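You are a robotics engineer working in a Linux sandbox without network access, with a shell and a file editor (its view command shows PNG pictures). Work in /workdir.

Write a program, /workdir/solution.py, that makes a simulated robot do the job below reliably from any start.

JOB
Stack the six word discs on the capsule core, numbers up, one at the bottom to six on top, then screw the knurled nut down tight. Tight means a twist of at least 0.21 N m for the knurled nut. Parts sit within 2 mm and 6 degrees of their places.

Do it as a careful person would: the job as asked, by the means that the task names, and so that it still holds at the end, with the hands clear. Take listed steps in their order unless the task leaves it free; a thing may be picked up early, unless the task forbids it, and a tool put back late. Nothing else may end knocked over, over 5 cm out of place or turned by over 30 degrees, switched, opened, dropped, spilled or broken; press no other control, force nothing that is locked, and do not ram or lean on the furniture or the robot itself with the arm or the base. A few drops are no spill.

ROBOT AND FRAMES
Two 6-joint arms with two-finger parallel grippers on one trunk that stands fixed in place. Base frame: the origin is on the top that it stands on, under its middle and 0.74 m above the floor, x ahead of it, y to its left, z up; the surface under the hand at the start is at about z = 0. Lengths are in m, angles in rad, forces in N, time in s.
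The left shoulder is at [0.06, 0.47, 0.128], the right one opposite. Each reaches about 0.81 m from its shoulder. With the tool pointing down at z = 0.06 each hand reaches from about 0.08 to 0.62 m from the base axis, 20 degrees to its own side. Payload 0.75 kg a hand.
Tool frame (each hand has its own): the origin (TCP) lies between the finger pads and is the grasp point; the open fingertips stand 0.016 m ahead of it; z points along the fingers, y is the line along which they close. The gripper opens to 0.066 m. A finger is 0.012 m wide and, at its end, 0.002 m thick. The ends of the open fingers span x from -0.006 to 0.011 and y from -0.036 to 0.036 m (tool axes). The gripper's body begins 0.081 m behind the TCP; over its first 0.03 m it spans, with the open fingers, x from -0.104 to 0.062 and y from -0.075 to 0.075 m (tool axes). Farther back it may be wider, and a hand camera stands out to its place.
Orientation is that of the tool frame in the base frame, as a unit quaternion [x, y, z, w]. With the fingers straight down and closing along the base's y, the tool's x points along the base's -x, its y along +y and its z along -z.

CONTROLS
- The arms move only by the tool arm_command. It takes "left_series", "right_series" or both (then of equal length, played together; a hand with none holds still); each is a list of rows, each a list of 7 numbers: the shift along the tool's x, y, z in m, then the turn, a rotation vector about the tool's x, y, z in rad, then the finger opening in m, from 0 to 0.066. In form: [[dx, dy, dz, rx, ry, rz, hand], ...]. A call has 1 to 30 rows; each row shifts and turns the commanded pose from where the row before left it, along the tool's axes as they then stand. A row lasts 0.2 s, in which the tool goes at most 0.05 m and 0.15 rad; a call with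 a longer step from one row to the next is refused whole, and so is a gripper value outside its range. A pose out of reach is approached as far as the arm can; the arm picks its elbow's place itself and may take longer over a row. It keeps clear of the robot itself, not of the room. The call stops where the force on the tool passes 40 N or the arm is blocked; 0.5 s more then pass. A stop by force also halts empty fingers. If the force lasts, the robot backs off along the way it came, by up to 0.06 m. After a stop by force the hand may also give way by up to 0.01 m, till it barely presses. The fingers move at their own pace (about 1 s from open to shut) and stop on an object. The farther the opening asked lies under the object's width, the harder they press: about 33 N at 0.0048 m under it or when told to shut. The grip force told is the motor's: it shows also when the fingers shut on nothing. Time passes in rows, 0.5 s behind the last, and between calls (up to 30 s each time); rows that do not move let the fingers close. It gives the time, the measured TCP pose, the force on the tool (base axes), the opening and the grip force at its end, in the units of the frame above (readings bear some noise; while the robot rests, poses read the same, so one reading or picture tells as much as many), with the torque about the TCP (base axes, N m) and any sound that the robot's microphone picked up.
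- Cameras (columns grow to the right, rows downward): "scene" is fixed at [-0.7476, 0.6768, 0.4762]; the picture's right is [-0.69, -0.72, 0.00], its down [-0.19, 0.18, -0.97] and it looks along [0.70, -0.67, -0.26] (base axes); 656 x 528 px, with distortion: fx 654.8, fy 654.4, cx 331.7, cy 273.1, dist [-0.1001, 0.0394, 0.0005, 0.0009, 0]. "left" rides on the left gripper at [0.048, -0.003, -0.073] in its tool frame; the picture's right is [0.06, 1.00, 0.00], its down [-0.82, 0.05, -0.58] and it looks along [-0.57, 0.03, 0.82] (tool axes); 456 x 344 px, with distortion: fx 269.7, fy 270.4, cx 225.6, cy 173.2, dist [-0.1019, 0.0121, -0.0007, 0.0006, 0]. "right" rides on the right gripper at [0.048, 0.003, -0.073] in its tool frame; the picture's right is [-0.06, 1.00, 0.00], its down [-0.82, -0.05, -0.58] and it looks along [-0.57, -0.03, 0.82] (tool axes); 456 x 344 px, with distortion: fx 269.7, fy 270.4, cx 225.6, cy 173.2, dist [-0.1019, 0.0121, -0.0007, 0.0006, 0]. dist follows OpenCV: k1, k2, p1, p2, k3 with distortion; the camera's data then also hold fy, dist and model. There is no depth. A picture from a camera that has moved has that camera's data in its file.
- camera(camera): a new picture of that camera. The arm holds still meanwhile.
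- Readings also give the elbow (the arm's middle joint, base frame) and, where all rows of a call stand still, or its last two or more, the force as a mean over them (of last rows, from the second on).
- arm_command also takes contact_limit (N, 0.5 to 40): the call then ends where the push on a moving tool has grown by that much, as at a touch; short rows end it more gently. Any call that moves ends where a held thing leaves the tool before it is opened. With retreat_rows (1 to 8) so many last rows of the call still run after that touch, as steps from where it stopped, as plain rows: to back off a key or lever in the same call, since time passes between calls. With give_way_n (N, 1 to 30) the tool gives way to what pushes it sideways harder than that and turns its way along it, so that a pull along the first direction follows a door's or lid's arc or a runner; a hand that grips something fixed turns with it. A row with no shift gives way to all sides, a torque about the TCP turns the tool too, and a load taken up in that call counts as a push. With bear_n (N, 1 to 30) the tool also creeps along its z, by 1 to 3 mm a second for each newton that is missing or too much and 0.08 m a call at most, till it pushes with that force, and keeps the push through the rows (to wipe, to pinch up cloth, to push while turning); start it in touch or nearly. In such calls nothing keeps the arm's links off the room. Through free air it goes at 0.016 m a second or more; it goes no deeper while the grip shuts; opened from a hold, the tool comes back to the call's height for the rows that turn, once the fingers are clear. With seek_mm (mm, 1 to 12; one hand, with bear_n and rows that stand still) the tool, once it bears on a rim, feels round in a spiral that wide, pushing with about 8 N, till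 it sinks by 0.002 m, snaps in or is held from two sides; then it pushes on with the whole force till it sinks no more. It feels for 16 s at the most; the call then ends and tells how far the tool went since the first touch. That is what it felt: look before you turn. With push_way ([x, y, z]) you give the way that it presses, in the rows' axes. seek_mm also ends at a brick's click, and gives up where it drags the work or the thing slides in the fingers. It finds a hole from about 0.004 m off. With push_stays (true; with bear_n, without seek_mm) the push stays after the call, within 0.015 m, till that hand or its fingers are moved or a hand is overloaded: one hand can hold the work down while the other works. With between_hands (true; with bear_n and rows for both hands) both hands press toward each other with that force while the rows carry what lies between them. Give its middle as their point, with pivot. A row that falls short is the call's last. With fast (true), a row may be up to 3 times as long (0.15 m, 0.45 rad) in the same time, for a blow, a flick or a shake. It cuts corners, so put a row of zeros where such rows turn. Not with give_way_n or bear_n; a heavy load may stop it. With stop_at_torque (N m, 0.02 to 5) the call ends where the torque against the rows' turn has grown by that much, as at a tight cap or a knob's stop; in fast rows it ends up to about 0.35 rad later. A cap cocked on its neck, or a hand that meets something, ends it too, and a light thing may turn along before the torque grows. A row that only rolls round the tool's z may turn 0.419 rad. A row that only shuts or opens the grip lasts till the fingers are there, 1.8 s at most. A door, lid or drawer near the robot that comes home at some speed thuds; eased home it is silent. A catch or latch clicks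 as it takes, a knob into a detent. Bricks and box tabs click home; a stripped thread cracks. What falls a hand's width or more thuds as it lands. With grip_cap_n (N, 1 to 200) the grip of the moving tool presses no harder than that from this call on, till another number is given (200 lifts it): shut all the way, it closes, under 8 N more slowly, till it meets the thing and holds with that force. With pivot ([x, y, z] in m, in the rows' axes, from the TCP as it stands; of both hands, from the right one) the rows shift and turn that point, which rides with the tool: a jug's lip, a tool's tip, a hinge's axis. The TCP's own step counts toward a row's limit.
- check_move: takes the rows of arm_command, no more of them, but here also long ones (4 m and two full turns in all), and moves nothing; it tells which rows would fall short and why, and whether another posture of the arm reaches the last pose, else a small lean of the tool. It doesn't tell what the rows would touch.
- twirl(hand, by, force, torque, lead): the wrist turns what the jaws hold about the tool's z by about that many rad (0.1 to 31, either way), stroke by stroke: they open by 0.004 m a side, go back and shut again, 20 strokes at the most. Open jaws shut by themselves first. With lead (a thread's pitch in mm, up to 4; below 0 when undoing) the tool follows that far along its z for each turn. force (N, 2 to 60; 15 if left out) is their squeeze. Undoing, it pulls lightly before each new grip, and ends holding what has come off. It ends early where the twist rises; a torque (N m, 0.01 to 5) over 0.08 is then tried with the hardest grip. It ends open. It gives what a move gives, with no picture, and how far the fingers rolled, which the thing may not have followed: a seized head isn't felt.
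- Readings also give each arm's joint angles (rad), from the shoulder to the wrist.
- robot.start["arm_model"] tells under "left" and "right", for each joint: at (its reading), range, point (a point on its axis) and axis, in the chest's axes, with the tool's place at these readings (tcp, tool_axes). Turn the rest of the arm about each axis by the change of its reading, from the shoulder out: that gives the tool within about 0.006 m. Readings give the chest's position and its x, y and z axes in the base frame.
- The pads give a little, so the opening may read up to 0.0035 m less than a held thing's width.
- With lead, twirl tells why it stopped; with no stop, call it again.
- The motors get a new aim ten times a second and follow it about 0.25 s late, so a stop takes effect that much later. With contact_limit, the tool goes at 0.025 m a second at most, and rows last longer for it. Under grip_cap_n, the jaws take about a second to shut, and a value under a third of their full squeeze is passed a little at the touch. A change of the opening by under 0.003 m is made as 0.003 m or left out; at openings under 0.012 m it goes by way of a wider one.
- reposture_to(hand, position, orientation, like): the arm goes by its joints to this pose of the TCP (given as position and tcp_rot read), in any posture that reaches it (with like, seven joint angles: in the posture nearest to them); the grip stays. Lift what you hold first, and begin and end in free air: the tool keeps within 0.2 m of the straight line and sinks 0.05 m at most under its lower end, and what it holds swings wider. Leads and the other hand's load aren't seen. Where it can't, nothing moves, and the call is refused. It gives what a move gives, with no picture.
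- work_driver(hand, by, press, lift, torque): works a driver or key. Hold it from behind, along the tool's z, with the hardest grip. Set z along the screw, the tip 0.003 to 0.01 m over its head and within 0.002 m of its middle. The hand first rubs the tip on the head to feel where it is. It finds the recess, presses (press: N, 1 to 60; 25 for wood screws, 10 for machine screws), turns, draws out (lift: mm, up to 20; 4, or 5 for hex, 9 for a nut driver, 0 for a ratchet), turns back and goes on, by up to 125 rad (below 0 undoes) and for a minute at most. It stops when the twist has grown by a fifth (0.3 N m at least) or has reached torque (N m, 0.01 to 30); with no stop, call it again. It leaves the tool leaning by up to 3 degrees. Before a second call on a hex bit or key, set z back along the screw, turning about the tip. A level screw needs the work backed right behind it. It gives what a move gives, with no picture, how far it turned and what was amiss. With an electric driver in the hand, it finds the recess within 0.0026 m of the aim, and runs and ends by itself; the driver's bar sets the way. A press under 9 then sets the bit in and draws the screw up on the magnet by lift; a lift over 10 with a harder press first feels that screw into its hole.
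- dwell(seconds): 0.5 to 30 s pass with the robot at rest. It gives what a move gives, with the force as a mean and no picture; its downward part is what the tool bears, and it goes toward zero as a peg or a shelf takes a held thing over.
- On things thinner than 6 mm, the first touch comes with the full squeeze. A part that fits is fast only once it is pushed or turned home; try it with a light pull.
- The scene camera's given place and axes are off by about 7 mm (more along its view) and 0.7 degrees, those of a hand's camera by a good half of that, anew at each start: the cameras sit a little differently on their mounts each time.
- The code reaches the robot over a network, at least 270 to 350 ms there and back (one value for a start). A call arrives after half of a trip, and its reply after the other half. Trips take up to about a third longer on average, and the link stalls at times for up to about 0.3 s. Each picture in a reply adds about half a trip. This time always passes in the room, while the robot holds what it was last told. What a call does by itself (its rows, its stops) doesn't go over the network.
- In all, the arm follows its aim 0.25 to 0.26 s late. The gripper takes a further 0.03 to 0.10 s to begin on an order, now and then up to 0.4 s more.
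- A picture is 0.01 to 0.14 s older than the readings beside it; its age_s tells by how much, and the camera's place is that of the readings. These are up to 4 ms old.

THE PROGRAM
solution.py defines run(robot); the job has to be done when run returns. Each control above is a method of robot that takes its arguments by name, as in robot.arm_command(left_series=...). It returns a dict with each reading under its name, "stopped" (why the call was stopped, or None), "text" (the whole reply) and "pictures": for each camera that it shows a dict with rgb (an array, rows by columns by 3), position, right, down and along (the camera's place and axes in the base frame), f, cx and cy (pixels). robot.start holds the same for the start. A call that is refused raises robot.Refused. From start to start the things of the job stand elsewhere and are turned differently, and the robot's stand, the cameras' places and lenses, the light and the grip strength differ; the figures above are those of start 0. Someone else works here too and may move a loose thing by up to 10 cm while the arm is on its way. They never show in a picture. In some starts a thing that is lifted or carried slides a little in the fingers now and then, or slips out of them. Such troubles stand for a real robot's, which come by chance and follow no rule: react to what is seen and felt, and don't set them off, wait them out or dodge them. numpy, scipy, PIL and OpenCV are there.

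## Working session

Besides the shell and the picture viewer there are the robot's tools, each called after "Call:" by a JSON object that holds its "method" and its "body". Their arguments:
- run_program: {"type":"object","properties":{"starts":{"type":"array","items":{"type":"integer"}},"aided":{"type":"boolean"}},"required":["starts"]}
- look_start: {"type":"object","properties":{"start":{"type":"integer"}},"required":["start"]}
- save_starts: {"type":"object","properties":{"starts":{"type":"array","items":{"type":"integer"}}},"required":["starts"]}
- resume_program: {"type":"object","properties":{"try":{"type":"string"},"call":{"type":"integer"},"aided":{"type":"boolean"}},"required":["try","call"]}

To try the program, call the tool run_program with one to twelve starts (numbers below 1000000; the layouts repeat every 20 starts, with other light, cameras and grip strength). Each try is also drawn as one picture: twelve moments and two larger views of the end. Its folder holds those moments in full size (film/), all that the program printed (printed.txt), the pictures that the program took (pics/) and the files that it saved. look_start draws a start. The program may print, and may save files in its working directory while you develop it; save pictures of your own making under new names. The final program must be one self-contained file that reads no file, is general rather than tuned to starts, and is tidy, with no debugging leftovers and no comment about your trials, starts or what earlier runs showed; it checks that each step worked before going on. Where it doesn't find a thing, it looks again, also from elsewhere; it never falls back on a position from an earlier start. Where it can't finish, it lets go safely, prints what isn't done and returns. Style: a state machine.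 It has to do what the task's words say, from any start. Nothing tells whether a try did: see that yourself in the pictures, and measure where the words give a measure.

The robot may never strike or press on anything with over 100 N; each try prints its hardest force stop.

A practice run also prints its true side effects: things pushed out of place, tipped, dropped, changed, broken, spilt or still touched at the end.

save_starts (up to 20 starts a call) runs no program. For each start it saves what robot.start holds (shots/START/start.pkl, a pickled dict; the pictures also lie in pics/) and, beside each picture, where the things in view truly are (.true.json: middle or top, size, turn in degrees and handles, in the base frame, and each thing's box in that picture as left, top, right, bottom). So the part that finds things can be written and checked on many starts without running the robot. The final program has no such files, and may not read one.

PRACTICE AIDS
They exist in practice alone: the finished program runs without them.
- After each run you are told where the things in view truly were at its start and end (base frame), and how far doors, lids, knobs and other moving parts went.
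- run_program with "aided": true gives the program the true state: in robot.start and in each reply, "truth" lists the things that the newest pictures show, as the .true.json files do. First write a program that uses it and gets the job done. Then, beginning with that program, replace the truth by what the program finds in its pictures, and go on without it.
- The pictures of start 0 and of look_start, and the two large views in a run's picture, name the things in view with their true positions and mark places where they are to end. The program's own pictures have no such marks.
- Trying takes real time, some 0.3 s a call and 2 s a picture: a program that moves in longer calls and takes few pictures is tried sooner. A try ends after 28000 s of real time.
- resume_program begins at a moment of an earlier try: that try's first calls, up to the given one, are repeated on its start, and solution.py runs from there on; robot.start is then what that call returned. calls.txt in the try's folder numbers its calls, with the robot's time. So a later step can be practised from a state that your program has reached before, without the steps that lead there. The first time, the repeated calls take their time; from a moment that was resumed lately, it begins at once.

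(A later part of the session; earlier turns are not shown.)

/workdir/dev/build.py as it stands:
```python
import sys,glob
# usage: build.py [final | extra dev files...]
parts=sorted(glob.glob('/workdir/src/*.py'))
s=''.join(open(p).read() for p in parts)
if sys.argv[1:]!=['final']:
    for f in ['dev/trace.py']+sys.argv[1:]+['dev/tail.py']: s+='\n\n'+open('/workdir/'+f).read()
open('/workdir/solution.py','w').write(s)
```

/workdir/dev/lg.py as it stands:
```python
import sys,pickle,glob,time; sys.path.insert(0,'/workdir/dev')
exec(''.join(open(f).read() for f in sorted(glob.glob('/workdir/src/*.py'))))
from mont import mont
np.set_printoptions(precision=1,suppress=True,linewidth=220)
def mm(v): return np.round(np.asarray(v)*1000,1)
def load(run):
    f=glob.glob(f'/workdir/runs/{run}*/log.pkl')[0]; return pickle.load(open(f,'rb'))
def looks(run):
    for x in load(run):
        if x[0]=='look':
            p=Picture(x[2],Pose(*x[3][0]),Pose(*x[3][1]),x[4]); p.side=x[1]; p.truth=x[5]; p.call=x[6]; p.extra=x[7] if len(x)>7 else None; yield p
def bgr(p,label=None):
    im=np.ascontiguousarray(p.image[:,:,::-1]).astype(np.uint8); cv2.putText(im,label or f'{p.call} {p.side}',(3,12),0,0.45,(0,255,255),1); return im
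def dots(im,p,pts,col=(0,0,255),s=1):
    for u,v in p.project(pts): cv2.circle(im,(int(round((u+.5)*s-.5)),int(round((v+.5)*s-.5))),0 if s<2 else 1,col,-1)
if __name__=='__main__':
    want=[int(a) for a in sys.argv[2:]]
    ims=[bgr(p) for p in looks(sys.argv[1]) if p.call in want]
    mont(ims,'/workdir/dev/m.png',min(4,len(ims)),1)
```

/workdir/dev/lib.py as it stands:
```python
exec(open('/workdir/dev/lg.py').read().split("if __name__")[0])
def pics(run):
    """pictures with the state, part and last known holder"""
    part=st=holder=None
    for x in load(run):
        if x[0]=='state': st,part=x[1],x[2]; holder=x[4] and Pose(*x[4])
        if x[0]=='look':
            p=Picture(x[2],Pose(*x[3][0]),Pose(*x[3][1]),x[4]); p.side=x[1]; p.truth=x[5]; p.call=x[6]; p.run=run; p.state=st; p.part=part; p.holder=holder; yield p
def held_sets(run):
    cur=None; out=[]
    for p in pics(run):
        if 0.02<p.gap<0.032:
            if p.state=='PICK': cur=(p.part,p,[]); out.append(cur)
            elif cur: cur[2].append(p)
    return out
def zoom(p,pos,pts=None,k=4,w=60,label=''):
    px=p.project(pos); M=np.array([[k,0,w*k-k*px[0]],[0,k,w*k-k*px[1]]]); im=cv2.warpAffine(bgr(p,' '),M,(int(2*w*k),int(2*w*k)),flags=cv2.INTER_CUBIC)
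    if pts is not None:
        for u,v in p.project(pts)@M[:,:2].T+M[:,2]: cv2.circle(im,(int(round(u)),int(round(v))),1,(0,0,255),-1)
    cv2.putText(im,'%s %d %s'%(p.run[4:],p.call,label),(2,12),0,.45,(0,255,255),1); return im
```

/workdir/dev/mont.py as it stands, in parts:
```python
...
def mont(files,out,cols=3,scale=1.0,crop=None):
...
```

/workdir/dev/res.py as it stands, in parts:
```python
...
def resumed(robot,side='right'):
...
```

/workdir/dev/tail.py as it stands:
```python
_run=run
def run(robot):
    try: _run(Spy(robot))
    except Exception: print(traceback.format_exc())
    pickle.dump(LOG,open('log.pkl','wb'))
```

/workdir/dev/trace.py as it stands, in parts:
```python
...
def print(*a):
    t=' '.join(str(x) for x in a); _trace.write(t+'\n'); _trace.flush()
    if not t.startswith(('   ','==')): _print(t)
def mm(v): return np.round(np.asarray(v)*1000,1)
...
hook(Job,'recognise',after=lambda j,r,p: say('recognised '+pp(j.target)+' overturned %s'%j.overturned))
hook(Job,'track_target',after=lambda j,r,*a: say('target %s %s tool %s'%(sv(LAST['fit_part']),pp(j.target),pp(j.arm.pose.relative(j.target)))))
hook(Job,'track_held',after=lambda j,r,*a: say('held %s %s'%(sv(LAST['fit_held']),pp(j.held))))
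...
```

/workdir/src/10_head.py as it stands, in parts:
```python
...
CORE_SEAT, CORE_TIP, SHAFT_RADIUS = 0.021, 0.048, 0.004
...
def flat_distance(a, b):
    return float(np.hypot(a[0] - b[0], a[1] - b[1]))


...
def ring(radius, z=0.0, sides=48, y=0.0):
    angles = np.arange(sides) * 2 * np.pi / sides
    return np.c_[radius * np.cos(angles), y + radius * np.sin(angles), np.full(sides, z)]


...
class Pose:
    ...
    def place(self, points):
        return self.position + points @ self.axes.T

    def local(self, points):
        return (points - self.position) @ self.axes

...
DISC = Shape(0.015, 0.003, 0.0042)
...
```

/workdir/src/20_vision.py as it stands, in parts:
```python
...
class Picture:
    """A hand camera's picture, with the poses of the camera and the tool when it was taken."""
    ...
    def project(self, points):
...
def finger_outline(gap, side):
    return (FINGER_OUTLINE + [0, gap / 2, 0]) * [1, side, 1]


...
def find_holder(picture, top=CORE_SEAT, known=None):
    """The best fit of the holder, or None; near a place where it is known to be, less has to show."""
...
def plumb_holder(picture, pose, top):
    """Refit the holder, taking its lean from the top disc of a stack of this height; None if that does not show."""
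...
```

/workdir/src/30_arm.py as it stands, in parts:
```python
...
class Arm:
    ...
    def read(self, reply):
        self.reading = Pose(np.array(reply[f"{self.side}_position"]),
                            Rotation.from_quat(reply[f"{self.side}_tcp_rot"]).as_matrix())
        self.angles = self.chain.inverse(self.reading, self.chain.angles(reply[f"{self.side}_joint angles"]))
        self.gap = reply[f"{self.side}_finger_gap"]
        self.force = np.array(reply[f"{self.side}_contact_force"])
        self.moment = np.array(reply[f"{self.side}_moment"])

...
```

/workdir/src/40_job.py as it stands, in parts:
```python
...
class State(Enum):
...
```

View /workdir/dev/m.png

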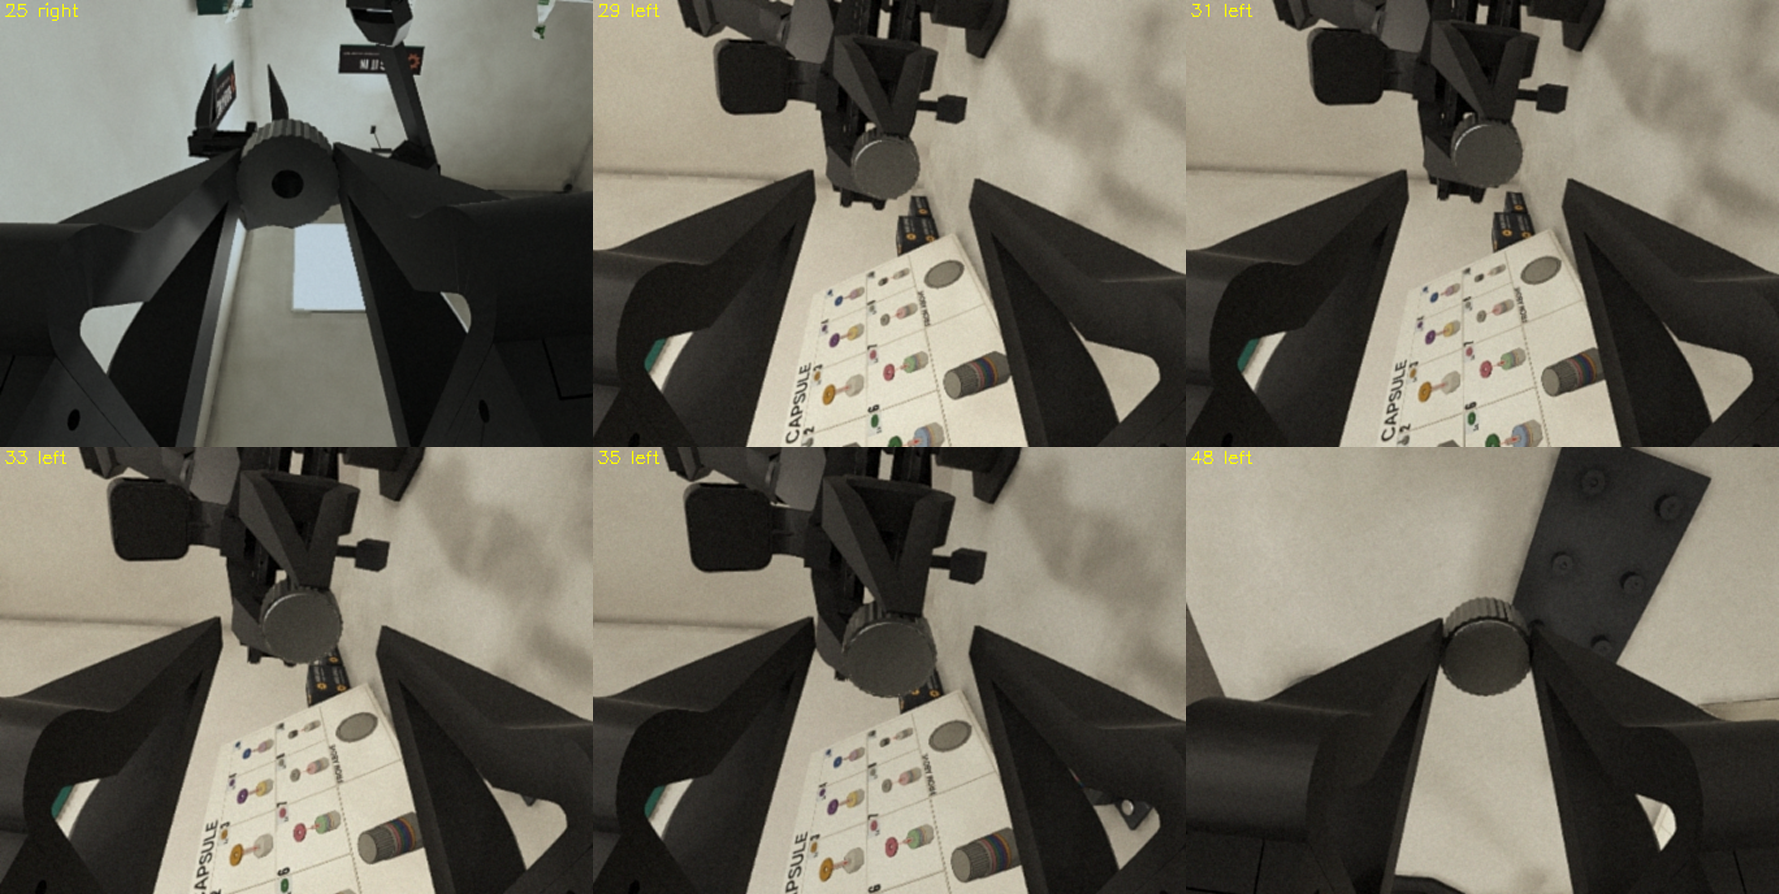

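```bash
cd /workdir && sed -i "s/pp(j.arm.pose.relative(j.target)))))/pp(a[0].tool.relative(j.target)))))/" dev/trace.py && for s in 60 62 63 64; do grep -A4 "DROP" runs/025_start$s/trace.txt | tail -5 | cut -c1-150; done
cat > dev/p14.py <<'E'
def run(robot):
    j=resumed(robot,SIDE); a=j.arm; first=j.part
    j.prepare=lambda: State.RECOVER
    fp=j.find_part
    j.find_part=lambda: fp() if j.part==first else State.FINISH
    j.run()
E
cat > dev/rs.sh <<'E'
# usage: rs.sh RUN CALL SIDE [script]
python dev/mkres.py $1 $2 && echo "SIDE='$3'" >> dev/res.py && python dev/build.py dev/res.py ${4:-dev/p14.py}
E
sh dev/rs.sh 025_start63 82 left
```

```text
DROP of 4 at [ 181.  -147.4   91. ] call 265
   [265] r -> [ 181.4 -146.8   89.6] err [-0.4 -0.6  1.4] [ 0.7  0.  -0. ] F [2.2 4.1 0.5] gap 0.0
CARRY, disc 4: the held thing left the tool
== RECOVER part 4 [265] t 387.5 cpu 33
   [266] grip 66 gap 65.6 force 0.0 at [ 181.  -147.5   91. ]
DROP of 6 at [176.1   6.2  87.9] call 315
   [315] l -> [183.2   4.7  88.9] err [-7.1  1.5 -1. ] [ 0.7 -0.3 -0.2] F [-0.8  4.6  0.4] gap 0.0
CARRY, disc 6: the held thing left the tool
== RECOVER part 6 [315] t 469.6 cpu 44
   [316] grip 66 gap 65.9 force 0.2 at [175.7   6.1  87.7]
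DROP of 2 at [236.9  45.4  85.3] call 80
   [80] l -> [234.9  44.8  88. ] err [ 2.   0.6 -2.7] [ 0.8 -1.1  0.1] F [-1.7  2.   0. ] gap 0.0
CARRY, disc 2: the held thing left the tool
== RECOVER part 2 [80] t 119.5 cpu 11
   [81] grip 66 gap 65.6 force 0.0 at [236.2  45.2  85.1]
DROP of 2 at [291.7 -98.9  84.3] call 84
   [84] r -> [288.2 -98.4  83.2] err [ 3.5 -0.5  1.1] [ 0.1 -0.3  0.4] F [-0.9 -0.5  1.4] gap 0.0
CARRY, disc 2: the held thing left the tool
== RECOVER part 2 [84] t 134.7 cpu 14
   [85] grip 66 gap 65.5 force 0.1 at [291.7 -98.8  83.9]
```

```bash
cd /workdir && sh dev/rs.sh 025_start63 81 left
```

```text
(no output)
```

Call:
{"method": "resume_program", "body": {"try": "025_start63", "call": 81, "aided": true}}

```text
start 63: the program ran to its end; ended at 282 s after 97 calls; force stops 9, the hardest at 53 N; side effects: none; picture: runs/035_start63/film.png
truly, at the start (base frame, m): word disc middle [0.227, 0.238, 0.019], turned -56.0 degrees; word disc middle [0.302, 0.199, 0.019], turned -74.0 degrees; word disc middle [0.208, 0.295, 0.019], turned -65.0 degrees; word disc middle [0.265, 0.314, 0.019], turned -92.0 degrees; word disc middle [0.245, 0.181, 0.019], turned -47.0 degrees; word disc middle [0.284, 0.256, 0.019], turned -83.0 degrees; knurled nut middle [0.231, -0.139, 0.007], turned -151.0 degrees; boxed capsule kit middle [0.523, -0.417, 0.066], turned -89.0 degrees; boxed capsule kit middle [0.527, -0.42, 0.022], turned -90.0 degrees; boxed capsule kit middle [0.532, -0.543, 0.022], turned -88.0 degrees; disc stand middle [0.255, 0.247, 0.01], turned -72.0 degrees; capsule leaflet middle [0.464, 0.116, 0.133], turned -86.0 degrees; capsule core middle [0.235, 0.05, 0.028], turned -90.0 degrees
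truly, at the end (base frame, m): word disc middle [0.235, 0.049, 0.024], turned -51.0 degrees; word disc middle [0.275, 0.077, 0.002], turned -43.0 degrees; word disc middle [0.208, 0.295, 0.019], turned -65.0 degrees; word disc middle [0.265, 0.314, 0.019], turned -92.0 degrees; word disc middle [0.245, 0.181, 0.019], turned -47.0 degrees; word disc middle [0.284, 0.257, 0.019], turned -83.0 degrees; knurled nut middle [0.231, -0.139, 0.007], turned -151.0 degrees; disc stand middle [0.255, 0.247, 0.01], turned -72.0 degrees; boxed capsule kit middle [0.523, -0.417, 0.066], turned -89.0 degrees; boxed capsule kit middle [0.527, -0.42, 0.022], turned -90.0 degrees; capsule leaflet middle [0.464, 0.116, 0.133], turned -86.0 degrees; capsule core middle [0.235, 0.05, 0.028], turned -90.0 degrees; boxed capsule kit middle [0.532, -0.543, 0.022], turned -88.0 degrees
PICK, disc 2: stopped in row 6 (left hand): the force on the tool passed its limit at 46 N (the readings are from after the stop); the commanded pose is now the measured one
PICK, disc 2: stopped in row 6 (left hand): the force on the tool passed its limit at 51 N (the readings are from after the stop); the commanded pose is now the measured one
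PICK, disc 2: stopped in row 5 (left hand): the force on the tool passed its limit at 53 N (the readings are from after the stop); the commanded pose is now the measured one
PICK, disc 2: the fingers do not come to rest around it
PICK, disc 2: stopped in row 6 (left hand): the force on the tool passed its limit at 50 N (the readings are from after the stop); the commanded pose is now the measured one
PICK, disc 2: stopped in row 5 (left hand): the force on the tool passed its limit at 48 N (the readings are from after the stop); the commanded pose is now the measured one
PICK, disc 2: stopped in row 6 (left hand): the force on the tool passed its limit at 52 N (the readings are from after the stop); the commanded pose is now the measured one
PICK, disc 2: stopped in row 5 (left hand): the force on the tool passed its limit at 51 N (the readings are from after the stop); the commanded pose is now the measured one
PICK, disc 2: stopped in row 6 (left hand): the force on the tool passed its limit at 51 N (the readings are from after the stop); the commanded pose is now the measured one
PICK, disc 2: stopped in row 5 (left hand): the force on the tool passed its limit at 50 N (the readings are from after the stop); the commanded pose is now the measured one
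Not done: stacking disc 2, stacking disc 3, stacking disc 4, stacking disc 5, stacking disc 6, screwing the knurled nut down tight
```

```bash
cd /workdir && sh dev/rs.sh 025_start64 85 right
```

```text
(no output)
```

Call:
{"method": "resume_program", "body": {"try": "025_start64", "call": 85, "aided": true}}

```text
start 64: the program ran to its end; ended at 297 s after 95 calls; force stops 1, the hardest at 40 N; side effects: none; picture: runs/036_start64/film.png
truly, at the start (base frame, m): word disc middle [0.22, 0.106, 0.019], turned -72.0 degrees; word disc middle [0.281, 0.048, 0.019], turned -90.0 degrees; word disc middle [0.218, 0.166, 0.019], turned -81.0 degrees; word disc middle [0.278, 0.168, 0.019], turned -108.0 degrees; word disc middle [0.221, 0.046, 0.019], turned -63.0 degrees; word disc middle [0.28, 0.108, 0.019], turned -99.0 degrees; knurled nut middle [0.253, -0.286, 0.007], turned -116.0 degrees; disc stand middle [0.25, 0.107, 0.01], turned -88.0 degrees; capsule core middle [0.285, -0.1, 0.028], turned -90.0 degrees; capsule leaflet middle [0.508, -0.032, 0.133], turned -87.0 degrees
truly, at the end (base frame, m): word disc middle [0.285, -0.099, 0.024], turned -78.0 degrees; word disc middle [0.332, -0.083, 0.002], turned -59.0 degrees; word disc middle [0.218, 0.166, 0.019], turned -81.0 degrees; word disc middle [0.278, 0.168, 0.019], turned -108.0 degrees; word disc middle [0.221, 0.046, 0.019], turned -63.0 degrees; word disc middle [0.28, 0.108, 0.019], turned -99.0 degrees; knurled nut middle [0.253, -0.286, 0.007], turned -116.0 degrees; capsule core middle [0.285, -0.1, 0.028], turned -90.0 degrees; disc stand middle [0.25, 0.107, 0.01], turned -88.0 degrees; boxed capsule kit middle [0.573, -0.567, 0.066],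 turned -89.0 degrees; boxed capsule kit middle [0.577, -0.57, 0.022], turned -90.0 degrees
PICK, disc 2: the fingers do not come to rest around it
INSPECT, disc 2: stopped in row 4 (right hand): the force on the tool passed its limit at 40 N (the readings are from after the stop); the commanded pose is now the measured one
PICK, disc 2: the fingers do not come to rest around it
PICK, disc 2: the fingers do not come to rest around it
PICK, disc 2: the fingers do not come to rest around it
PICK, disc 2: the fingers do not come to rest around it
PICK, disc 2: the fingers do not come to rest around it
PICK, disc 2: the fingers do not come to rest around it
PICK, disc 2: the fingers do not come to rest around it
PICK, disc 2: the fingers do not come to rest around it
Not done: stacking disc 2, stacking disc 3, stacking disc 4, stacking disc 5, stacking disc 6, screwing the knurled nut down tight
```

```bash
cd /workdir && sh dev/rs.sh 025_start62 316 left
```

```text
(no output)
```

Call:
{"method": "resume_program", "body": {"try": "025_start62", "call": 316, "aided": true}}

```text
start 62: the program ran to its end; ended at 757 s after 138 calls; force stops 4, the hardest at 52 N; side effects: none; picture: runs/037_start62/film.png
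truly, at the start (base frame, m): word disc middle [0.109, 0.188, 0.019], turned -76.0 degrees; word disc middle [0.167, 0.126, 0.019], turned -94.0 degrees; word disc middle [0.111, 0.248, 0.019], turned -85.0 degrees; word disc middle [0.171, 0.246, 0.019], turned -112.0 degrees; word disc middle [0.107, 0.128, 0.019], turned -67.0 degrees; word disc middle [0.169, 0.186, 0.019], turned -103.0 degrees; knurled nut middle [0.141, -0.074, 0.007], turned 158.0 degrees; boxed capsule kit middle [0.473, -0.467, 0.066], turned -89.0 degrees; boxed capsule kit middle [0.477, -0.47, 0.022], turned -90.0 degrees; boxed capsule kit middle [0.482, -0.593, 0.022], turned -88.0 degrees
truly, at the end (base frame, m): word disc middle [0.185, -0.001, 0.024], turned -72.0 degrees; word disc middle [0.185, -0.001, 0.027], turned -91.0 degrees; word disc middle [0.186, 0.0, 0.033], turned -110.0 degrees; word disc middle [0.186, 0.0, 0.036], turned 70.0 degrees; word disc middle [0.158, 0.114, 0.008], turned -119.0 degrees; knurled nut middle [0.141, -0.074, 0.007], turned 158.0 degrees; boxed capsule kit middle [0.473, -0.467, 0.066], turned -89.0 degrees; disc stand middle [0.164, 0.185, 0.01], turned -96.0 degrees; boxed capsule kit middle [0.477, -0.47, 0.022], turned -90.0 degrees; boxed capsule kit middle [0.482, -0.593, 0.022], turned -88.0 degrees; capsule leaflet middle [0.376, 0.049, 0.133], turned -94.0 degrees; capsule core middle [0.185, 0.0, 0.028], turned -90.0 degrees
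PICK, disc 6: stopped in row 5 (left hand): the force on the tool passed its limit at 44 N (the readings are from after the stop); the commanded pose is now the measured one
PICK, disc 6: stopped in row 6 (left hand): the force on the tool passed its limit at 51 N (the readings are from after the stop); the commanded pose is now the measured one
PICK, disc 6: stopped in row 5 (left hand): the force on the tool passed its limit at 52 N (the readings are from after the stop); the commanded pose is now the measured one
PICK, disc 6: the fingers do not come to rest around it
PICK, disc 6: stopped in row 6 (left hand): the force on the tool passed its limit at 47 N (the readings are from after the stop); the commanded pose is now the measured one
TURN_OVER, disc 6: it does not show under the fingers
PICK, disc 6: the fingers shut to 0 mm
PICK, disc 6: the fingers shut to 0 mm
TURN_OVER, disc 6: it does not show under the fingers
Not done: stacking disc 6, screwing the knurled nut down tight
```

```bash
cd /workdir && cut -c1-200 runs/035_start63/trace.txt | sed -n '/== PICK/,/== RECOV/p' | head -14;  cut -c1-200 runs/036_start64/trace.txt | sed -n '/== PICK/,/== FIND/p' | head -24; cut -c1-200 runs/037_start62/trace.txt | sed -n '/== PICK/,/== RECOV/p' | head -10;  cut -c1-200 runs/037_start62/trace.txt | sed -n '/== TURN/,$p' | head -60; python - <<'E'
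exec(open('/workdir/dev/lib.py').read())
ims=[]
for r in('035_start63','036_start64','037_start62'): ims+=[bgr(p) for p in pics(r) if p.state=='PICK'][:2]
ims+=[bgr(p) for p in pics('037_start62') if p.state=='TURN_OVER'][:6]
mont(ims,'dev/m.png',4,1)
E
```

```text
== PICK part 2 [9] t 130.9 cpu 2
   [10] l -> [278.1  67.9  79.5] err [3.  0.7 1.7] [ 0.  -0.  -0.2] F [1.  0.  2.1] gap 47.6
   [11] note 2?[276  75   5]
   [11] recognised [275.7  74.9   5.2] ax [0.  0.1] overturned True
   [12] l -> [275.7  72.4  27.2] err [-1.2 -1.8  8.9] [-0.5 -0.1 -1.1] F [ 0.2  3.1 18.5] gap 47.9
   [13] target s0.86 v1.00 [275.   75.3   4.4] ax [-0.5  2.2] tool [ 5.1  0.4 31.7] ax [ 1.6 -0.4]
   !![14] arm_command: stopped in row 6 (left hand): the force on the tool passed its limit at 46 N (the readings are from after the stop); the commanded pose is now the measured one {'time': 140.7, '
   [14] l -> [275.   72.8  16.4] err [-0.5 -2.3 19.7] [-1.  -0.1 -1.8] F [-0.6  0.5  2.6] gap 47.8
PICK, disc 2: stopped in row 6 (left hand): the force on the tool passed its limit at 46 N (the readings are from after the stop); the commanded pose is now the measured one
== RECOVER part 2 [14] t 140.7 cpu 3
== PICK part 2 [17] t 144.7 cpu 3
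   [18] l -> [276.   70.7  79.5] err [ 3.5  1.7 -0.9] [0.  0.1 0.2] F [ 1.1 -1.1  2.2] gap 47.8
   [19] note 2?[275  75   5]
   [19] recognised [275.2  74.9   5.4] ax [-0.   0.1] overturned True
== PICK part 2 [9] t 147.2 cpu 3
   [10] r -> [338.2 -74.8  79.5] err [0.  2.6 0.9] [0.3 0.1 0.3] F [0.9 1.5 4.3] gap 47.7
   [11] note 2?[337 -82   1]
   [11] recognised [336.8 -82.2   0.7] ax [ 0.  -0.1] overturned True
   [12] r -> [336.8 -79.7  22.7] err [ 2.7 -1.7  1.2] [-0.2 -0.7 -0.4] F [1.5 1.6 3.9] gap 47.4
   [13] target s0.87 v1.00 [336.  -83.6   1.2] ax [ 0.4 -1.4] tool [ 2.1  3.7 22.7] ax [ 1.6 -1.1]
   [14] r -> [336.  -81.1  13.2] err [3.4 2.2 6.3] [ 1.1 -0.1 -0.7] F [ 4.   1.9 11.5] gap 47.0
   [14] settle False miss [3.4 2.2 6.3] F [ 4.   1.9 11.5]
   [15] target s0.84 v1.00 [335.8 -83.7   0.5] ax [ 0.4 -1.6] tool [ 5.2  3.6 18.9] ax [ 0.5 -0.5]
   [15] settle False miss [3.6 2.3 7. ] F [ 4.   1.9 11.5]
PICK, disc 2: the fingers do not come to rest around it
== RECOVER part 2 [15] t 157.7 cpu 4
   [16] grip 66 gap 64.4 force 0.0 at [348.3 -80.6  20.2]
== INSPECT part 2 [16] t 159.5 cpu 4
   !![17] arm_command: stopped in row 4 (right hand): the force on the tool passed its limit at 40 N (the readings are from after the stop); the commanded pose is now the measured one {'time': 161.2, 
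   [17] r -> [289.  -98.4 140. ] err [  55.2   15.4 -107.8] [ 0.6 -0.  -3.1] F [-2.  -1.5 -1. ] gap 65.5
INSPECT, disc 2: stopped in row 4 (right hand): the force on the tool passed its limit at 40 N (the readings are from after the stop); the commanded pose is now the measured one
== RECOVER part 2 [17] t 161.2 cpu 4
   [18] grip 66 gap 65.9 force 0.0 at [344.2 -83.   32.2]
== INSPECT part 2 [18] t 162.2 cpu 4
   [19] r -> [ 289.  -148.4  130. ] err [-1.1  1.3 -2.2] [ 0.2 -0.3  0.4] F [4.9 7.  0.7] gap 65.9
   [20] holder s0.92 v0.97 [288.4 -97.5  -1.1] ax [ 0.4 -1.5] tilt [ 2.5  2.4 -0. ]
   [20] note 2?[336 -82   0] 5[219  45  16]
   [20] plumb disc s0.89 v0.61 holder s0.84 v0.99 change [2.5 0.3 0. ] tilt [5.  2.6 0. ]
== PICK part 6 [9] t 482.3 cpu 3
   [10] l -> [136.9  22.6  79.5] err [-2.2 -0.7 -0.3] [-0.1 -0.   0.2] F [-0.4 -1.2  2.9] gap 48.0
   [11] note 7[139 -65  22]
   [11] recognised [137.5  24.3   7.1] ax [-0.   0.1] overturned True
   [12] l -> [137.5  21.8  29.1] err [ 1.3 -0.8  8. ] [-0.5 -0.1  0.6] F [-1.5  1.3 16.3] gap 47.7
   [13] target s0.68 v1.00 [138.8  24.3   7.7] ax [-0.   1.1] tool [ 3.5  0.  29.4] ax [0.6 0.1]
   !![14] arm_command: stopped in row 5 (left hand): the force on the tool passed its limit at 44 N (the readings are from after the stop); the commanded pose is now the measured one {'time': 493.3, '
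   [14] l -> [138.8  21.8  19.7] err [-0.2 -1.5 17. ] [-1.1 -0.5  1.8] F [-1.6  5.1  0.8] gap 48.0
PICK, disc 6: stopped in row 5 (left hand): the force on the tool passed its limit at 44 N (the readings are from after the stop); the commanded pose is now the measured one
== RECOVER part 6 [14] t 493.3 cpu 4
== TURN_OVER part 6 [62] t 576.6 cpu 16
   [63] l -> [160. 200. 200.] err [ 2.4  2.8 -4.6] [0.3 0.2 0.1] F [ 2.  -6.1  0.3] gap 28.6
   [64] bent left q [ 59.  -1. 152. -34. -66. -20.] err [ 3.4 -1.7  3.7] [-0.8 -0.3  0.1]
   [65] l -> [160.   0. 170.] err [-0.8 -0.1  1.2] [-0.1  0.2 -0.1] F [-0.5  5.3  0.4] gap 28.6
   [66] held s0.88 v0.78 [ 2.2  0.1 13. ] ax [ 0.1 -0.3]
   [67] r -> [ 160. -200.  200.] err [ 1.3  0.2 -4.9] [-0.6 -0.4  0. ] F [-0.7 -4.9 -1.4] gap 48.0
   [68] bent right q [ 59.  -3. 152. -35. -63. 107.] err [1.4 1.2 2.6] [-0.3 -0.5  0. ]
   [69] r -> [162.  -75.6 169.2] err [ 0.2  0.8 -1.2] [ 0.3  0.  -0.2] F [-0.1 -4.2  0.7] gap 48.0
TURN_OVER, disc 6: it does not show under the fingers
== RECOVER part 6 [70] t 601.2 cpu 16
   [71] grip 66 gap 65.9 force 0.0 at [162.1 -74.4 166.4]
   [72] r -> [ 162.1 -100.   166.4] err [-2.2 -3.   4.9] [0.5 0.2 0.6] F [ 1.2  3.5 -4.6] gap 65.9
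   [73] bent right q [ 70. -12. 110.  -1.  83. -20.] err [ 1.1 -0.2 -7.4] [-1.2 -0.2 -0.5]
   [74] r -> [ 240. -380.  220.] err [-1.7 -2.3 -1.9] [0.  0.3 0.2] F [ 2.   1.3 -1.1] gap 65.9
== SET_DOWN part 6 [74] t 613.9 cpu 16
   [75] l -> [159.2 100.  171.2] err [0.2 2.3 2.9] [-0.5 -0.2  0. ] F [ 1.8 -4.5 -3.5] gap 28.6
   [76] bent left q [ 66. -12. 110.   4.  83.  25.] err [ 4.4  1.9 -6.4] [0.1 0.2 0.4]
   [77] l -> [180.   97.8  40.2] err [-0.5 -2.8  2.2] [ 0.2  0.  -0.3] F [ 1.2 -1.2  3.6] gap 28.6
   [78] l -> [180.   97.8  24.2] err [-1.3  1.2  1.3] [-0.1 -0.  -0.1] F [ 0.1 -1.  11.7] gap 28.6
   [78] settle False miss [-1.3  1.2  5.3] F [ 0.1 -1.  11.7]
   [79] grip 66 gap 65.4 force 0.0 at [183.1  99.5  25.3]
== FIND_PART part 6 [79] t 630.0 cpu 16
   [80] l -> [180. 170. 170.] err [ 0.1 -0.8 -3.6] [ 0.5 -0.5 -0. ] F [ 2.1 -6.3  0.4] gap 65.6
   [81] note 6?[171  94  -3] 7[131 -54  30]
   [82] l -> [180. 100. 170.] err [-0.6  2.6 -0.2] [0.3 0.2 0.2] F [-2.2  7.4 -2.9] gap 65.6
   [83] note 7[129 -78   7] 6?[174 100   4] 3[332 146  -1]
   [83] arm left lean 0.00 target [173.7  99.5   4.5]
== PICK part 6 [83] t 636.6 cpu 18
   [84] l -> [173.7  97.   79.5] err [-2.2 -3.8  2.2] [-0.2 -0.1  0. ] F [ 0.5 -0.6  2.5] gap 47.7
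   [85] note 6?[177 102  11]
   [85] recognised [176.9 102.   10.9] ax [-0.  0.] overturned True
   [86] l -> [176.9  99.5  32.9] err [ 0.6 -0.6 -0.4] [-0.2  0.   0.2] F [ 0.  -1.4  2.9] gap 47.7
   [87] target s0.71 v1.00 [177.7 101.    7.1] ax [-1.1  1.1] tool [ 2.2  0.2 25.4] ax [ 0.9 -1.2]
   [88] l -> [177.7  98.5  19.1] err [-0.3 -0.2  6.2] [-0.5  0.1 -0.1] F [-0.8  5.1 16.6] gap 47.8
   [88] settle False miss [-0.3 -0.2  6.2] F [-0.8  5.1 16.6]
   [89] target s0.75 v1.00 [177.6 101.2   7. ] ax [-2.4  1.5] tool [ 3.   0.2 18.3] ax [ 1.1 -2.5]
   [89] settle False miss [-0.2 -0.4  6.3] F [-0.8  5.1 16.6]
   [90] grip 0 gap 0.0 force 24.0 at [171.6  94.   25.3]
PICK, disc 6: the fingers shut to 0 mm
== RECOVER part 6 [90] t 649.7 cpu 20
   [91] grip 66 gap 65.8 force 0.4 at [174.9  94.2  25.5]
== INSPECT part 6 [91] t 651.6 cpu 20
   [92] l -> [180.9  54.9 130. ] err [ 4.7  5.1 -7.2] [ 1.5 -0.5  0.8] F [-2.   7.1 -2.5] gap 65.8
   [93] holder s0.93 v0.70 [180.4   5.3   3.5] ax [0.6 0.3] tilt [ 1.2 -5.  -0. ]
   [93] note 7[138 -58  27] 6?[219  98   4]
   [93] plumb disc s0.79 v0.69 holder s0.92 v0.72 change [-1.2 -1.3 -0. ] tilt [-0.  -6.2  0. ]
   [93] inspected s0.79 v0.69 top [-1.9  1.6 35.1] False
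== FIND_PART part 6 [93] t 654.4 cpu 21
   [94] l -> [180.  164.2 170. ] err [ 1.7 -1.  -0.6] [-0.3  0.6 -0.1] F [ 2.8 -6.8  0.6] gap 65.8
   [95] note 6?[216  97  22]
   [96] l -> [180.   94.2 170. ] err [-0.4  0.8  1.3] [ 0.2 -0.   0.2] F [-2.7  7.2 -2.8] gap 65.8
   [97] note 7[138 -60  32] 6?[220  94  13] 3[341 143  -1]
   [97] arm left lean 0.00 target [219.6  93.5  12.6]
== PICK part 6 [97] t 661.5 cpu 22
   [98] l -> [219.6  91.   79.5] err [-2.4 -1.3  0.2] [ 0.2 -0.3 -0.4] F [ 0.7 -0.9  3.2] gap 47.7
   [99] note 6?[220  94   6]
   [99] recognised [219.9  94.5   5.7] ax [-0.   0.1] overturned True
   [100] l -> [219.9  92.   27.7] err [ 1.9 -2.   0.2] [-0.2 -0.1  0.4] F [ 0.3 -1.9  3.1] gap 47.7
   [101] target s0.76 v1.00 [219.1  96.6   7.1] ax [-1.3  0.5] tool [ 6.7 -2.7 20.7] ax [ 0.3 -1.2]
   [102] l -> [219.1  94.1  19.1] err [ 2.2 -2.5  5.9] [-0.8 -0.2  0.2] F [ 3.5 -3.3 13.6] gap 47.7
```

View /workdir/dev/m.png

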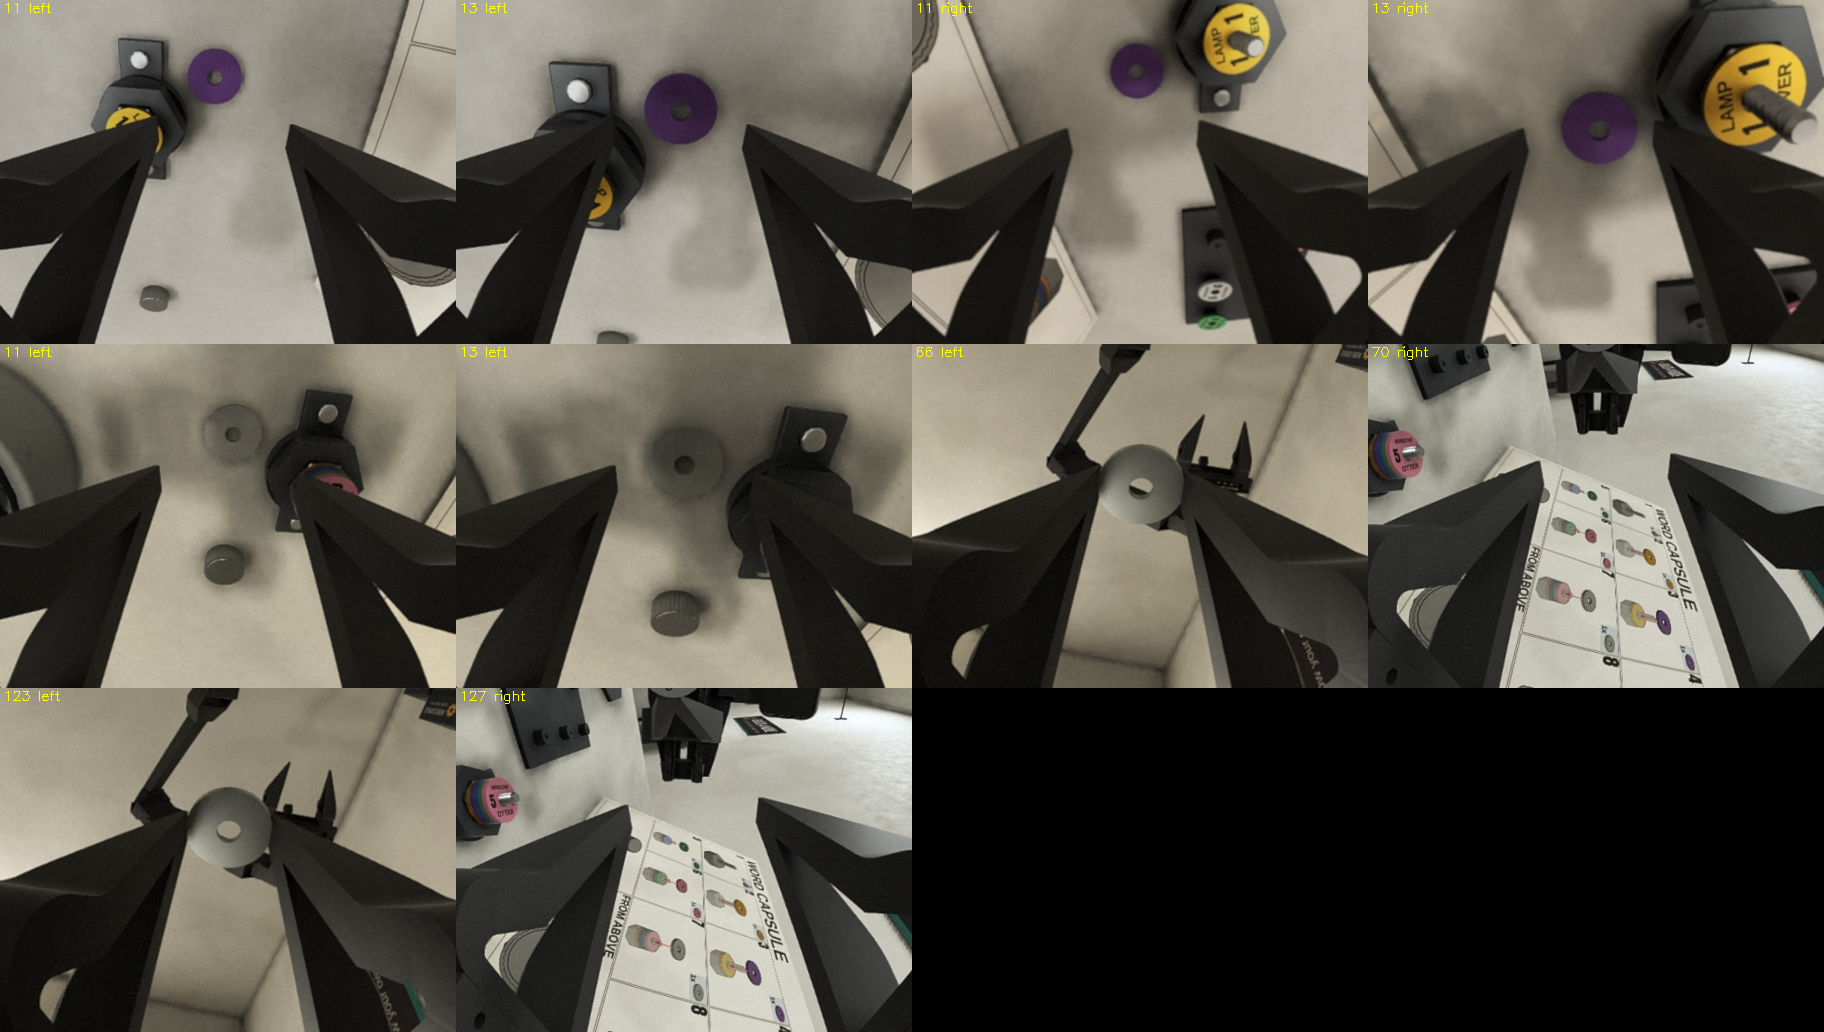

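```bash
cd /workdir && python - <<'E'
exec(open('/workdir/dev/lib.py').read())
ims=[]
for r,c,pt in(('037_start62',70,[.162,-.016,.169]),('034_start101',29,[.1647,.0196,.172])):
    for p in pics(r):
        if p.call==c:
            im=bgr(p); print(p.project(np.array(pt)),mm(p.camera.position),mm(p.tool.position),np.round(p.tool.axes*10,1).tolist(),mm(p.tool.local(p.camera.position)))
            dots(im,p,np.array(pt)+ring(.015)[:,[0,2,1]]); 
            for s in(1,-1): dots(im,p,p.tool.place(finger_outline(p.gap,s)),(0,255,0))
            ims.append(im)
mont(ims,'dev/m.png',2,2)
E
cat dev/res.py | cut -c1-250 | sed -n 2,9p
```

```text
[235.8  95.1] [ 115.2 -151.9  166.2] [162.2 -74.8 168. ] [[-10.0, 0.0, 0.0], [0.0, -0.0, 10.0], [0.0, 10.0, 0.0]] [ 47.   -1.6 -77.1]
[221.9 120.9] [109.2 152.4 178.4] [162.5  73.4 170.3] [[-10.0, -0.0, -0.3], [0.3, 0.4, -10.0], [0.0, -10.0, -0.4]] [ 55.3  -5.  -77.8]
HOLDER=([0.1834845856174352, 0.0056999863775524144, 0.00429037855086381],[[0.9992719666549376, 0.0381514961380894, 1.919481128965203e-17], [-0.038151496138089463, 0.9992719666549367, -5.110633825759953e-18], [-6.331495061574897e-17, -1.03277434169178
PART=6
MOUNT={}; TILT={}
MOUNT['left']=([0.047472800707450045, -0.0037720253599063587, -0.06860431353750936],[[0.062235182780284504, -0.8164907056091764, -0.5739945205993997], [0.9980614822011791, 0.050772265200436456, 0.035992427436933615], [-0.0002444804510989677, -0.57512
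TILT['left']=[[0.9968856248840756, -0.00027978079425260415, -0.07886046298490322], [-0.0009203118667106998, 0.9998843358608955, -0.015181170115768115], [0.0788555890571754, 0.01520646647722827, 0.9967700634809027]]
MOUNT['right']=([0.04695310428379571, -0.0015733025032642477, -0.07710048438556084],[[-0.05811406685008368, -0.8165180734293375, -0.5743874920272791], [0.9983094798834559, -0.04697342886776642, -0.03422980215002143], [0.0009683021061247057, -0.575405
TILT['right']=[[1.0000000000000002, -2.431330958810001e-19, -7.594893175111522e-19], [-2.431330958810001e-19, 0.9999999999999999, -1.1362110470778809e-18], [-7.594893175111522e-19, -1.1362110470778809e-18, 1.0]]
```

View /workdir/dev/m.png

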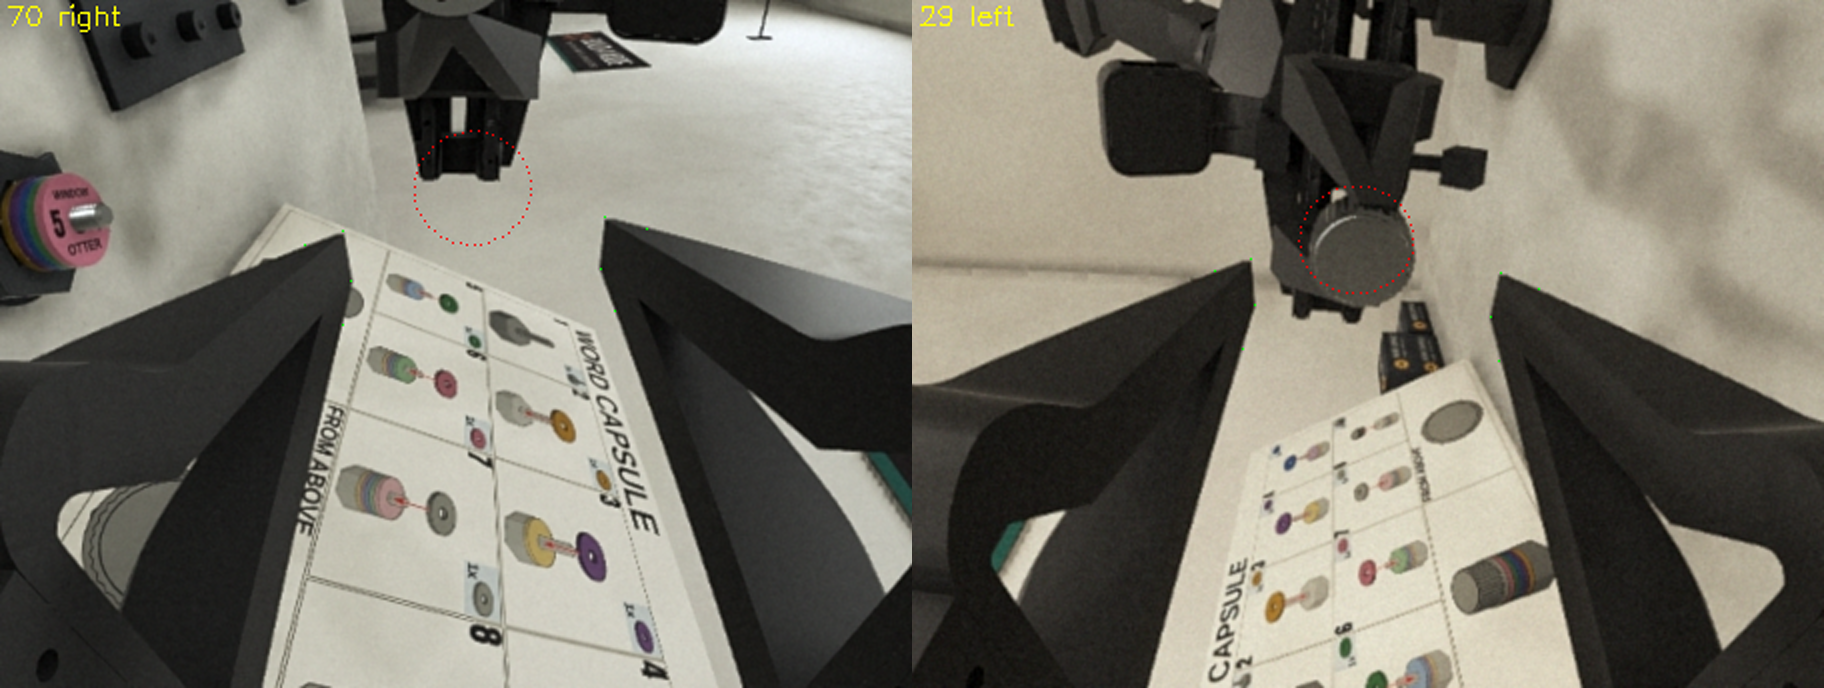

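```bash
cd /workdir && cat > dev/w3.py <<'E'
exec(open('/workdir/dev/lib.py').read())
import os
from multiprocessing import Pool
def one(run):
    L=load(run); out=[]; last=L[0][1]; st=None; holder=None
    for x in L:
        if x[0] in('arm_command',): last=x[2]
        if x[0]=='state': st,part=x[1],x[2]; holder=x[4] and Pose(*x[4])
        if x[0]!='look' or holder is None: continue
        p=Picture(x[2],Pose(*x[3][0]),Pose(*x[3][1]),x[4]); R=Rotation.from_quat(last[x[1]+'_tcp_rot']).as_matrix()
        n=part-1; row=dict(run=run,call=x[6],st=st,part=part,side=x[1])
        if st in('INSPECT','FIND_PART') and 0.1<p.tool.position[2]<0.12 and flat_distance(p.tool.position,holder.position)<0.06:
            if st=='INSPECT': n=min(part,6)
            if n==0 or (st=='INSPECT' and part==7): continue
            top=CORE_SEAT+n*DISC.height
            f=find_holder(p,top+.003,holder)
            if not f: continue
            g=plumb_holder(p,f.pose,top)
            M={'old':f.pose,'new':g or f.pose}
            row.update(n=n,ok=g is not None,M={k:np.degrees((R@p.tool.axes.T@m.axes[:,2])[:2]) for k,m in M.items()}); out.append(row)
    return out
if __name__=='__main__':
    runs=[os.path.basename(d) for a in sys.argv[1:] for d in sorted(glob.glob(f'/workdir/runs/{a}*'))]
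    with Pool() as P: R=sum(P.map(one,runs),[])
    np.set_printoptions(precision=2); D={}
    for run in runs:
        for side in('left','right'):
            X=[r for r in R if r['run']==run and r['side']==side]
            if len(X)>4:
                m=np.median([r['M']['new'] for r in X]+[r['M']['old'] for r in X if r['n']<4],0)
                for r in X:
                    for k in r['M']: D.setdefault((r['n'],k),[]).append(r['M'][k]-m)
    for k,v in sorted(D.items()): print(k,len(v),'rms',np.sqrt(np.mean(np.square(v),0)),'max',np.abs(v).max(0))
    print('failed',[(r['run'],r['n']) for r in R if not r['ok']])
E
time python dev/w3.py 024 026 027
```

```text
(1, 'new') 29 rms [0.79 0.5 ] max [1.5  1.09]
(1, 'old') 29 rms [0.36 0.18] max [0.9  0.42]
(2, 'new') 36 rms [0.69 0.41] max [1.55 1.23]
(2, 'old') 36 rms [0.31 0.19] max [0.88 0.4 ]
(3, 'new') 20 rms [0.54 0.29] max [1.26 0.68]
(3, 'old') 20 rms [0.53 0.2 ] max [1.65 0.5 ]
(4, 'new') 30 rms [0.53 0.42] max [1.05 1.6 ]
(4, 'old') 30 rms [0.4 0.2] max [0.87 0.6 ]
(5, 'new') 35 rms [0.5 0.3] max [1.39 0.88]
(5, 'old') 35 rms [0.43 0.27] max [0.88 1.06]
(6, 'new') 38 rms [0.56 0.33] max [1.24 0.97]
(6, 'old') 38 rms [0.65 0.3 ] max [1.5  0.84]
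failed []
real	0m28.606s
user	0m54.845s
sys	0m0.947s
```

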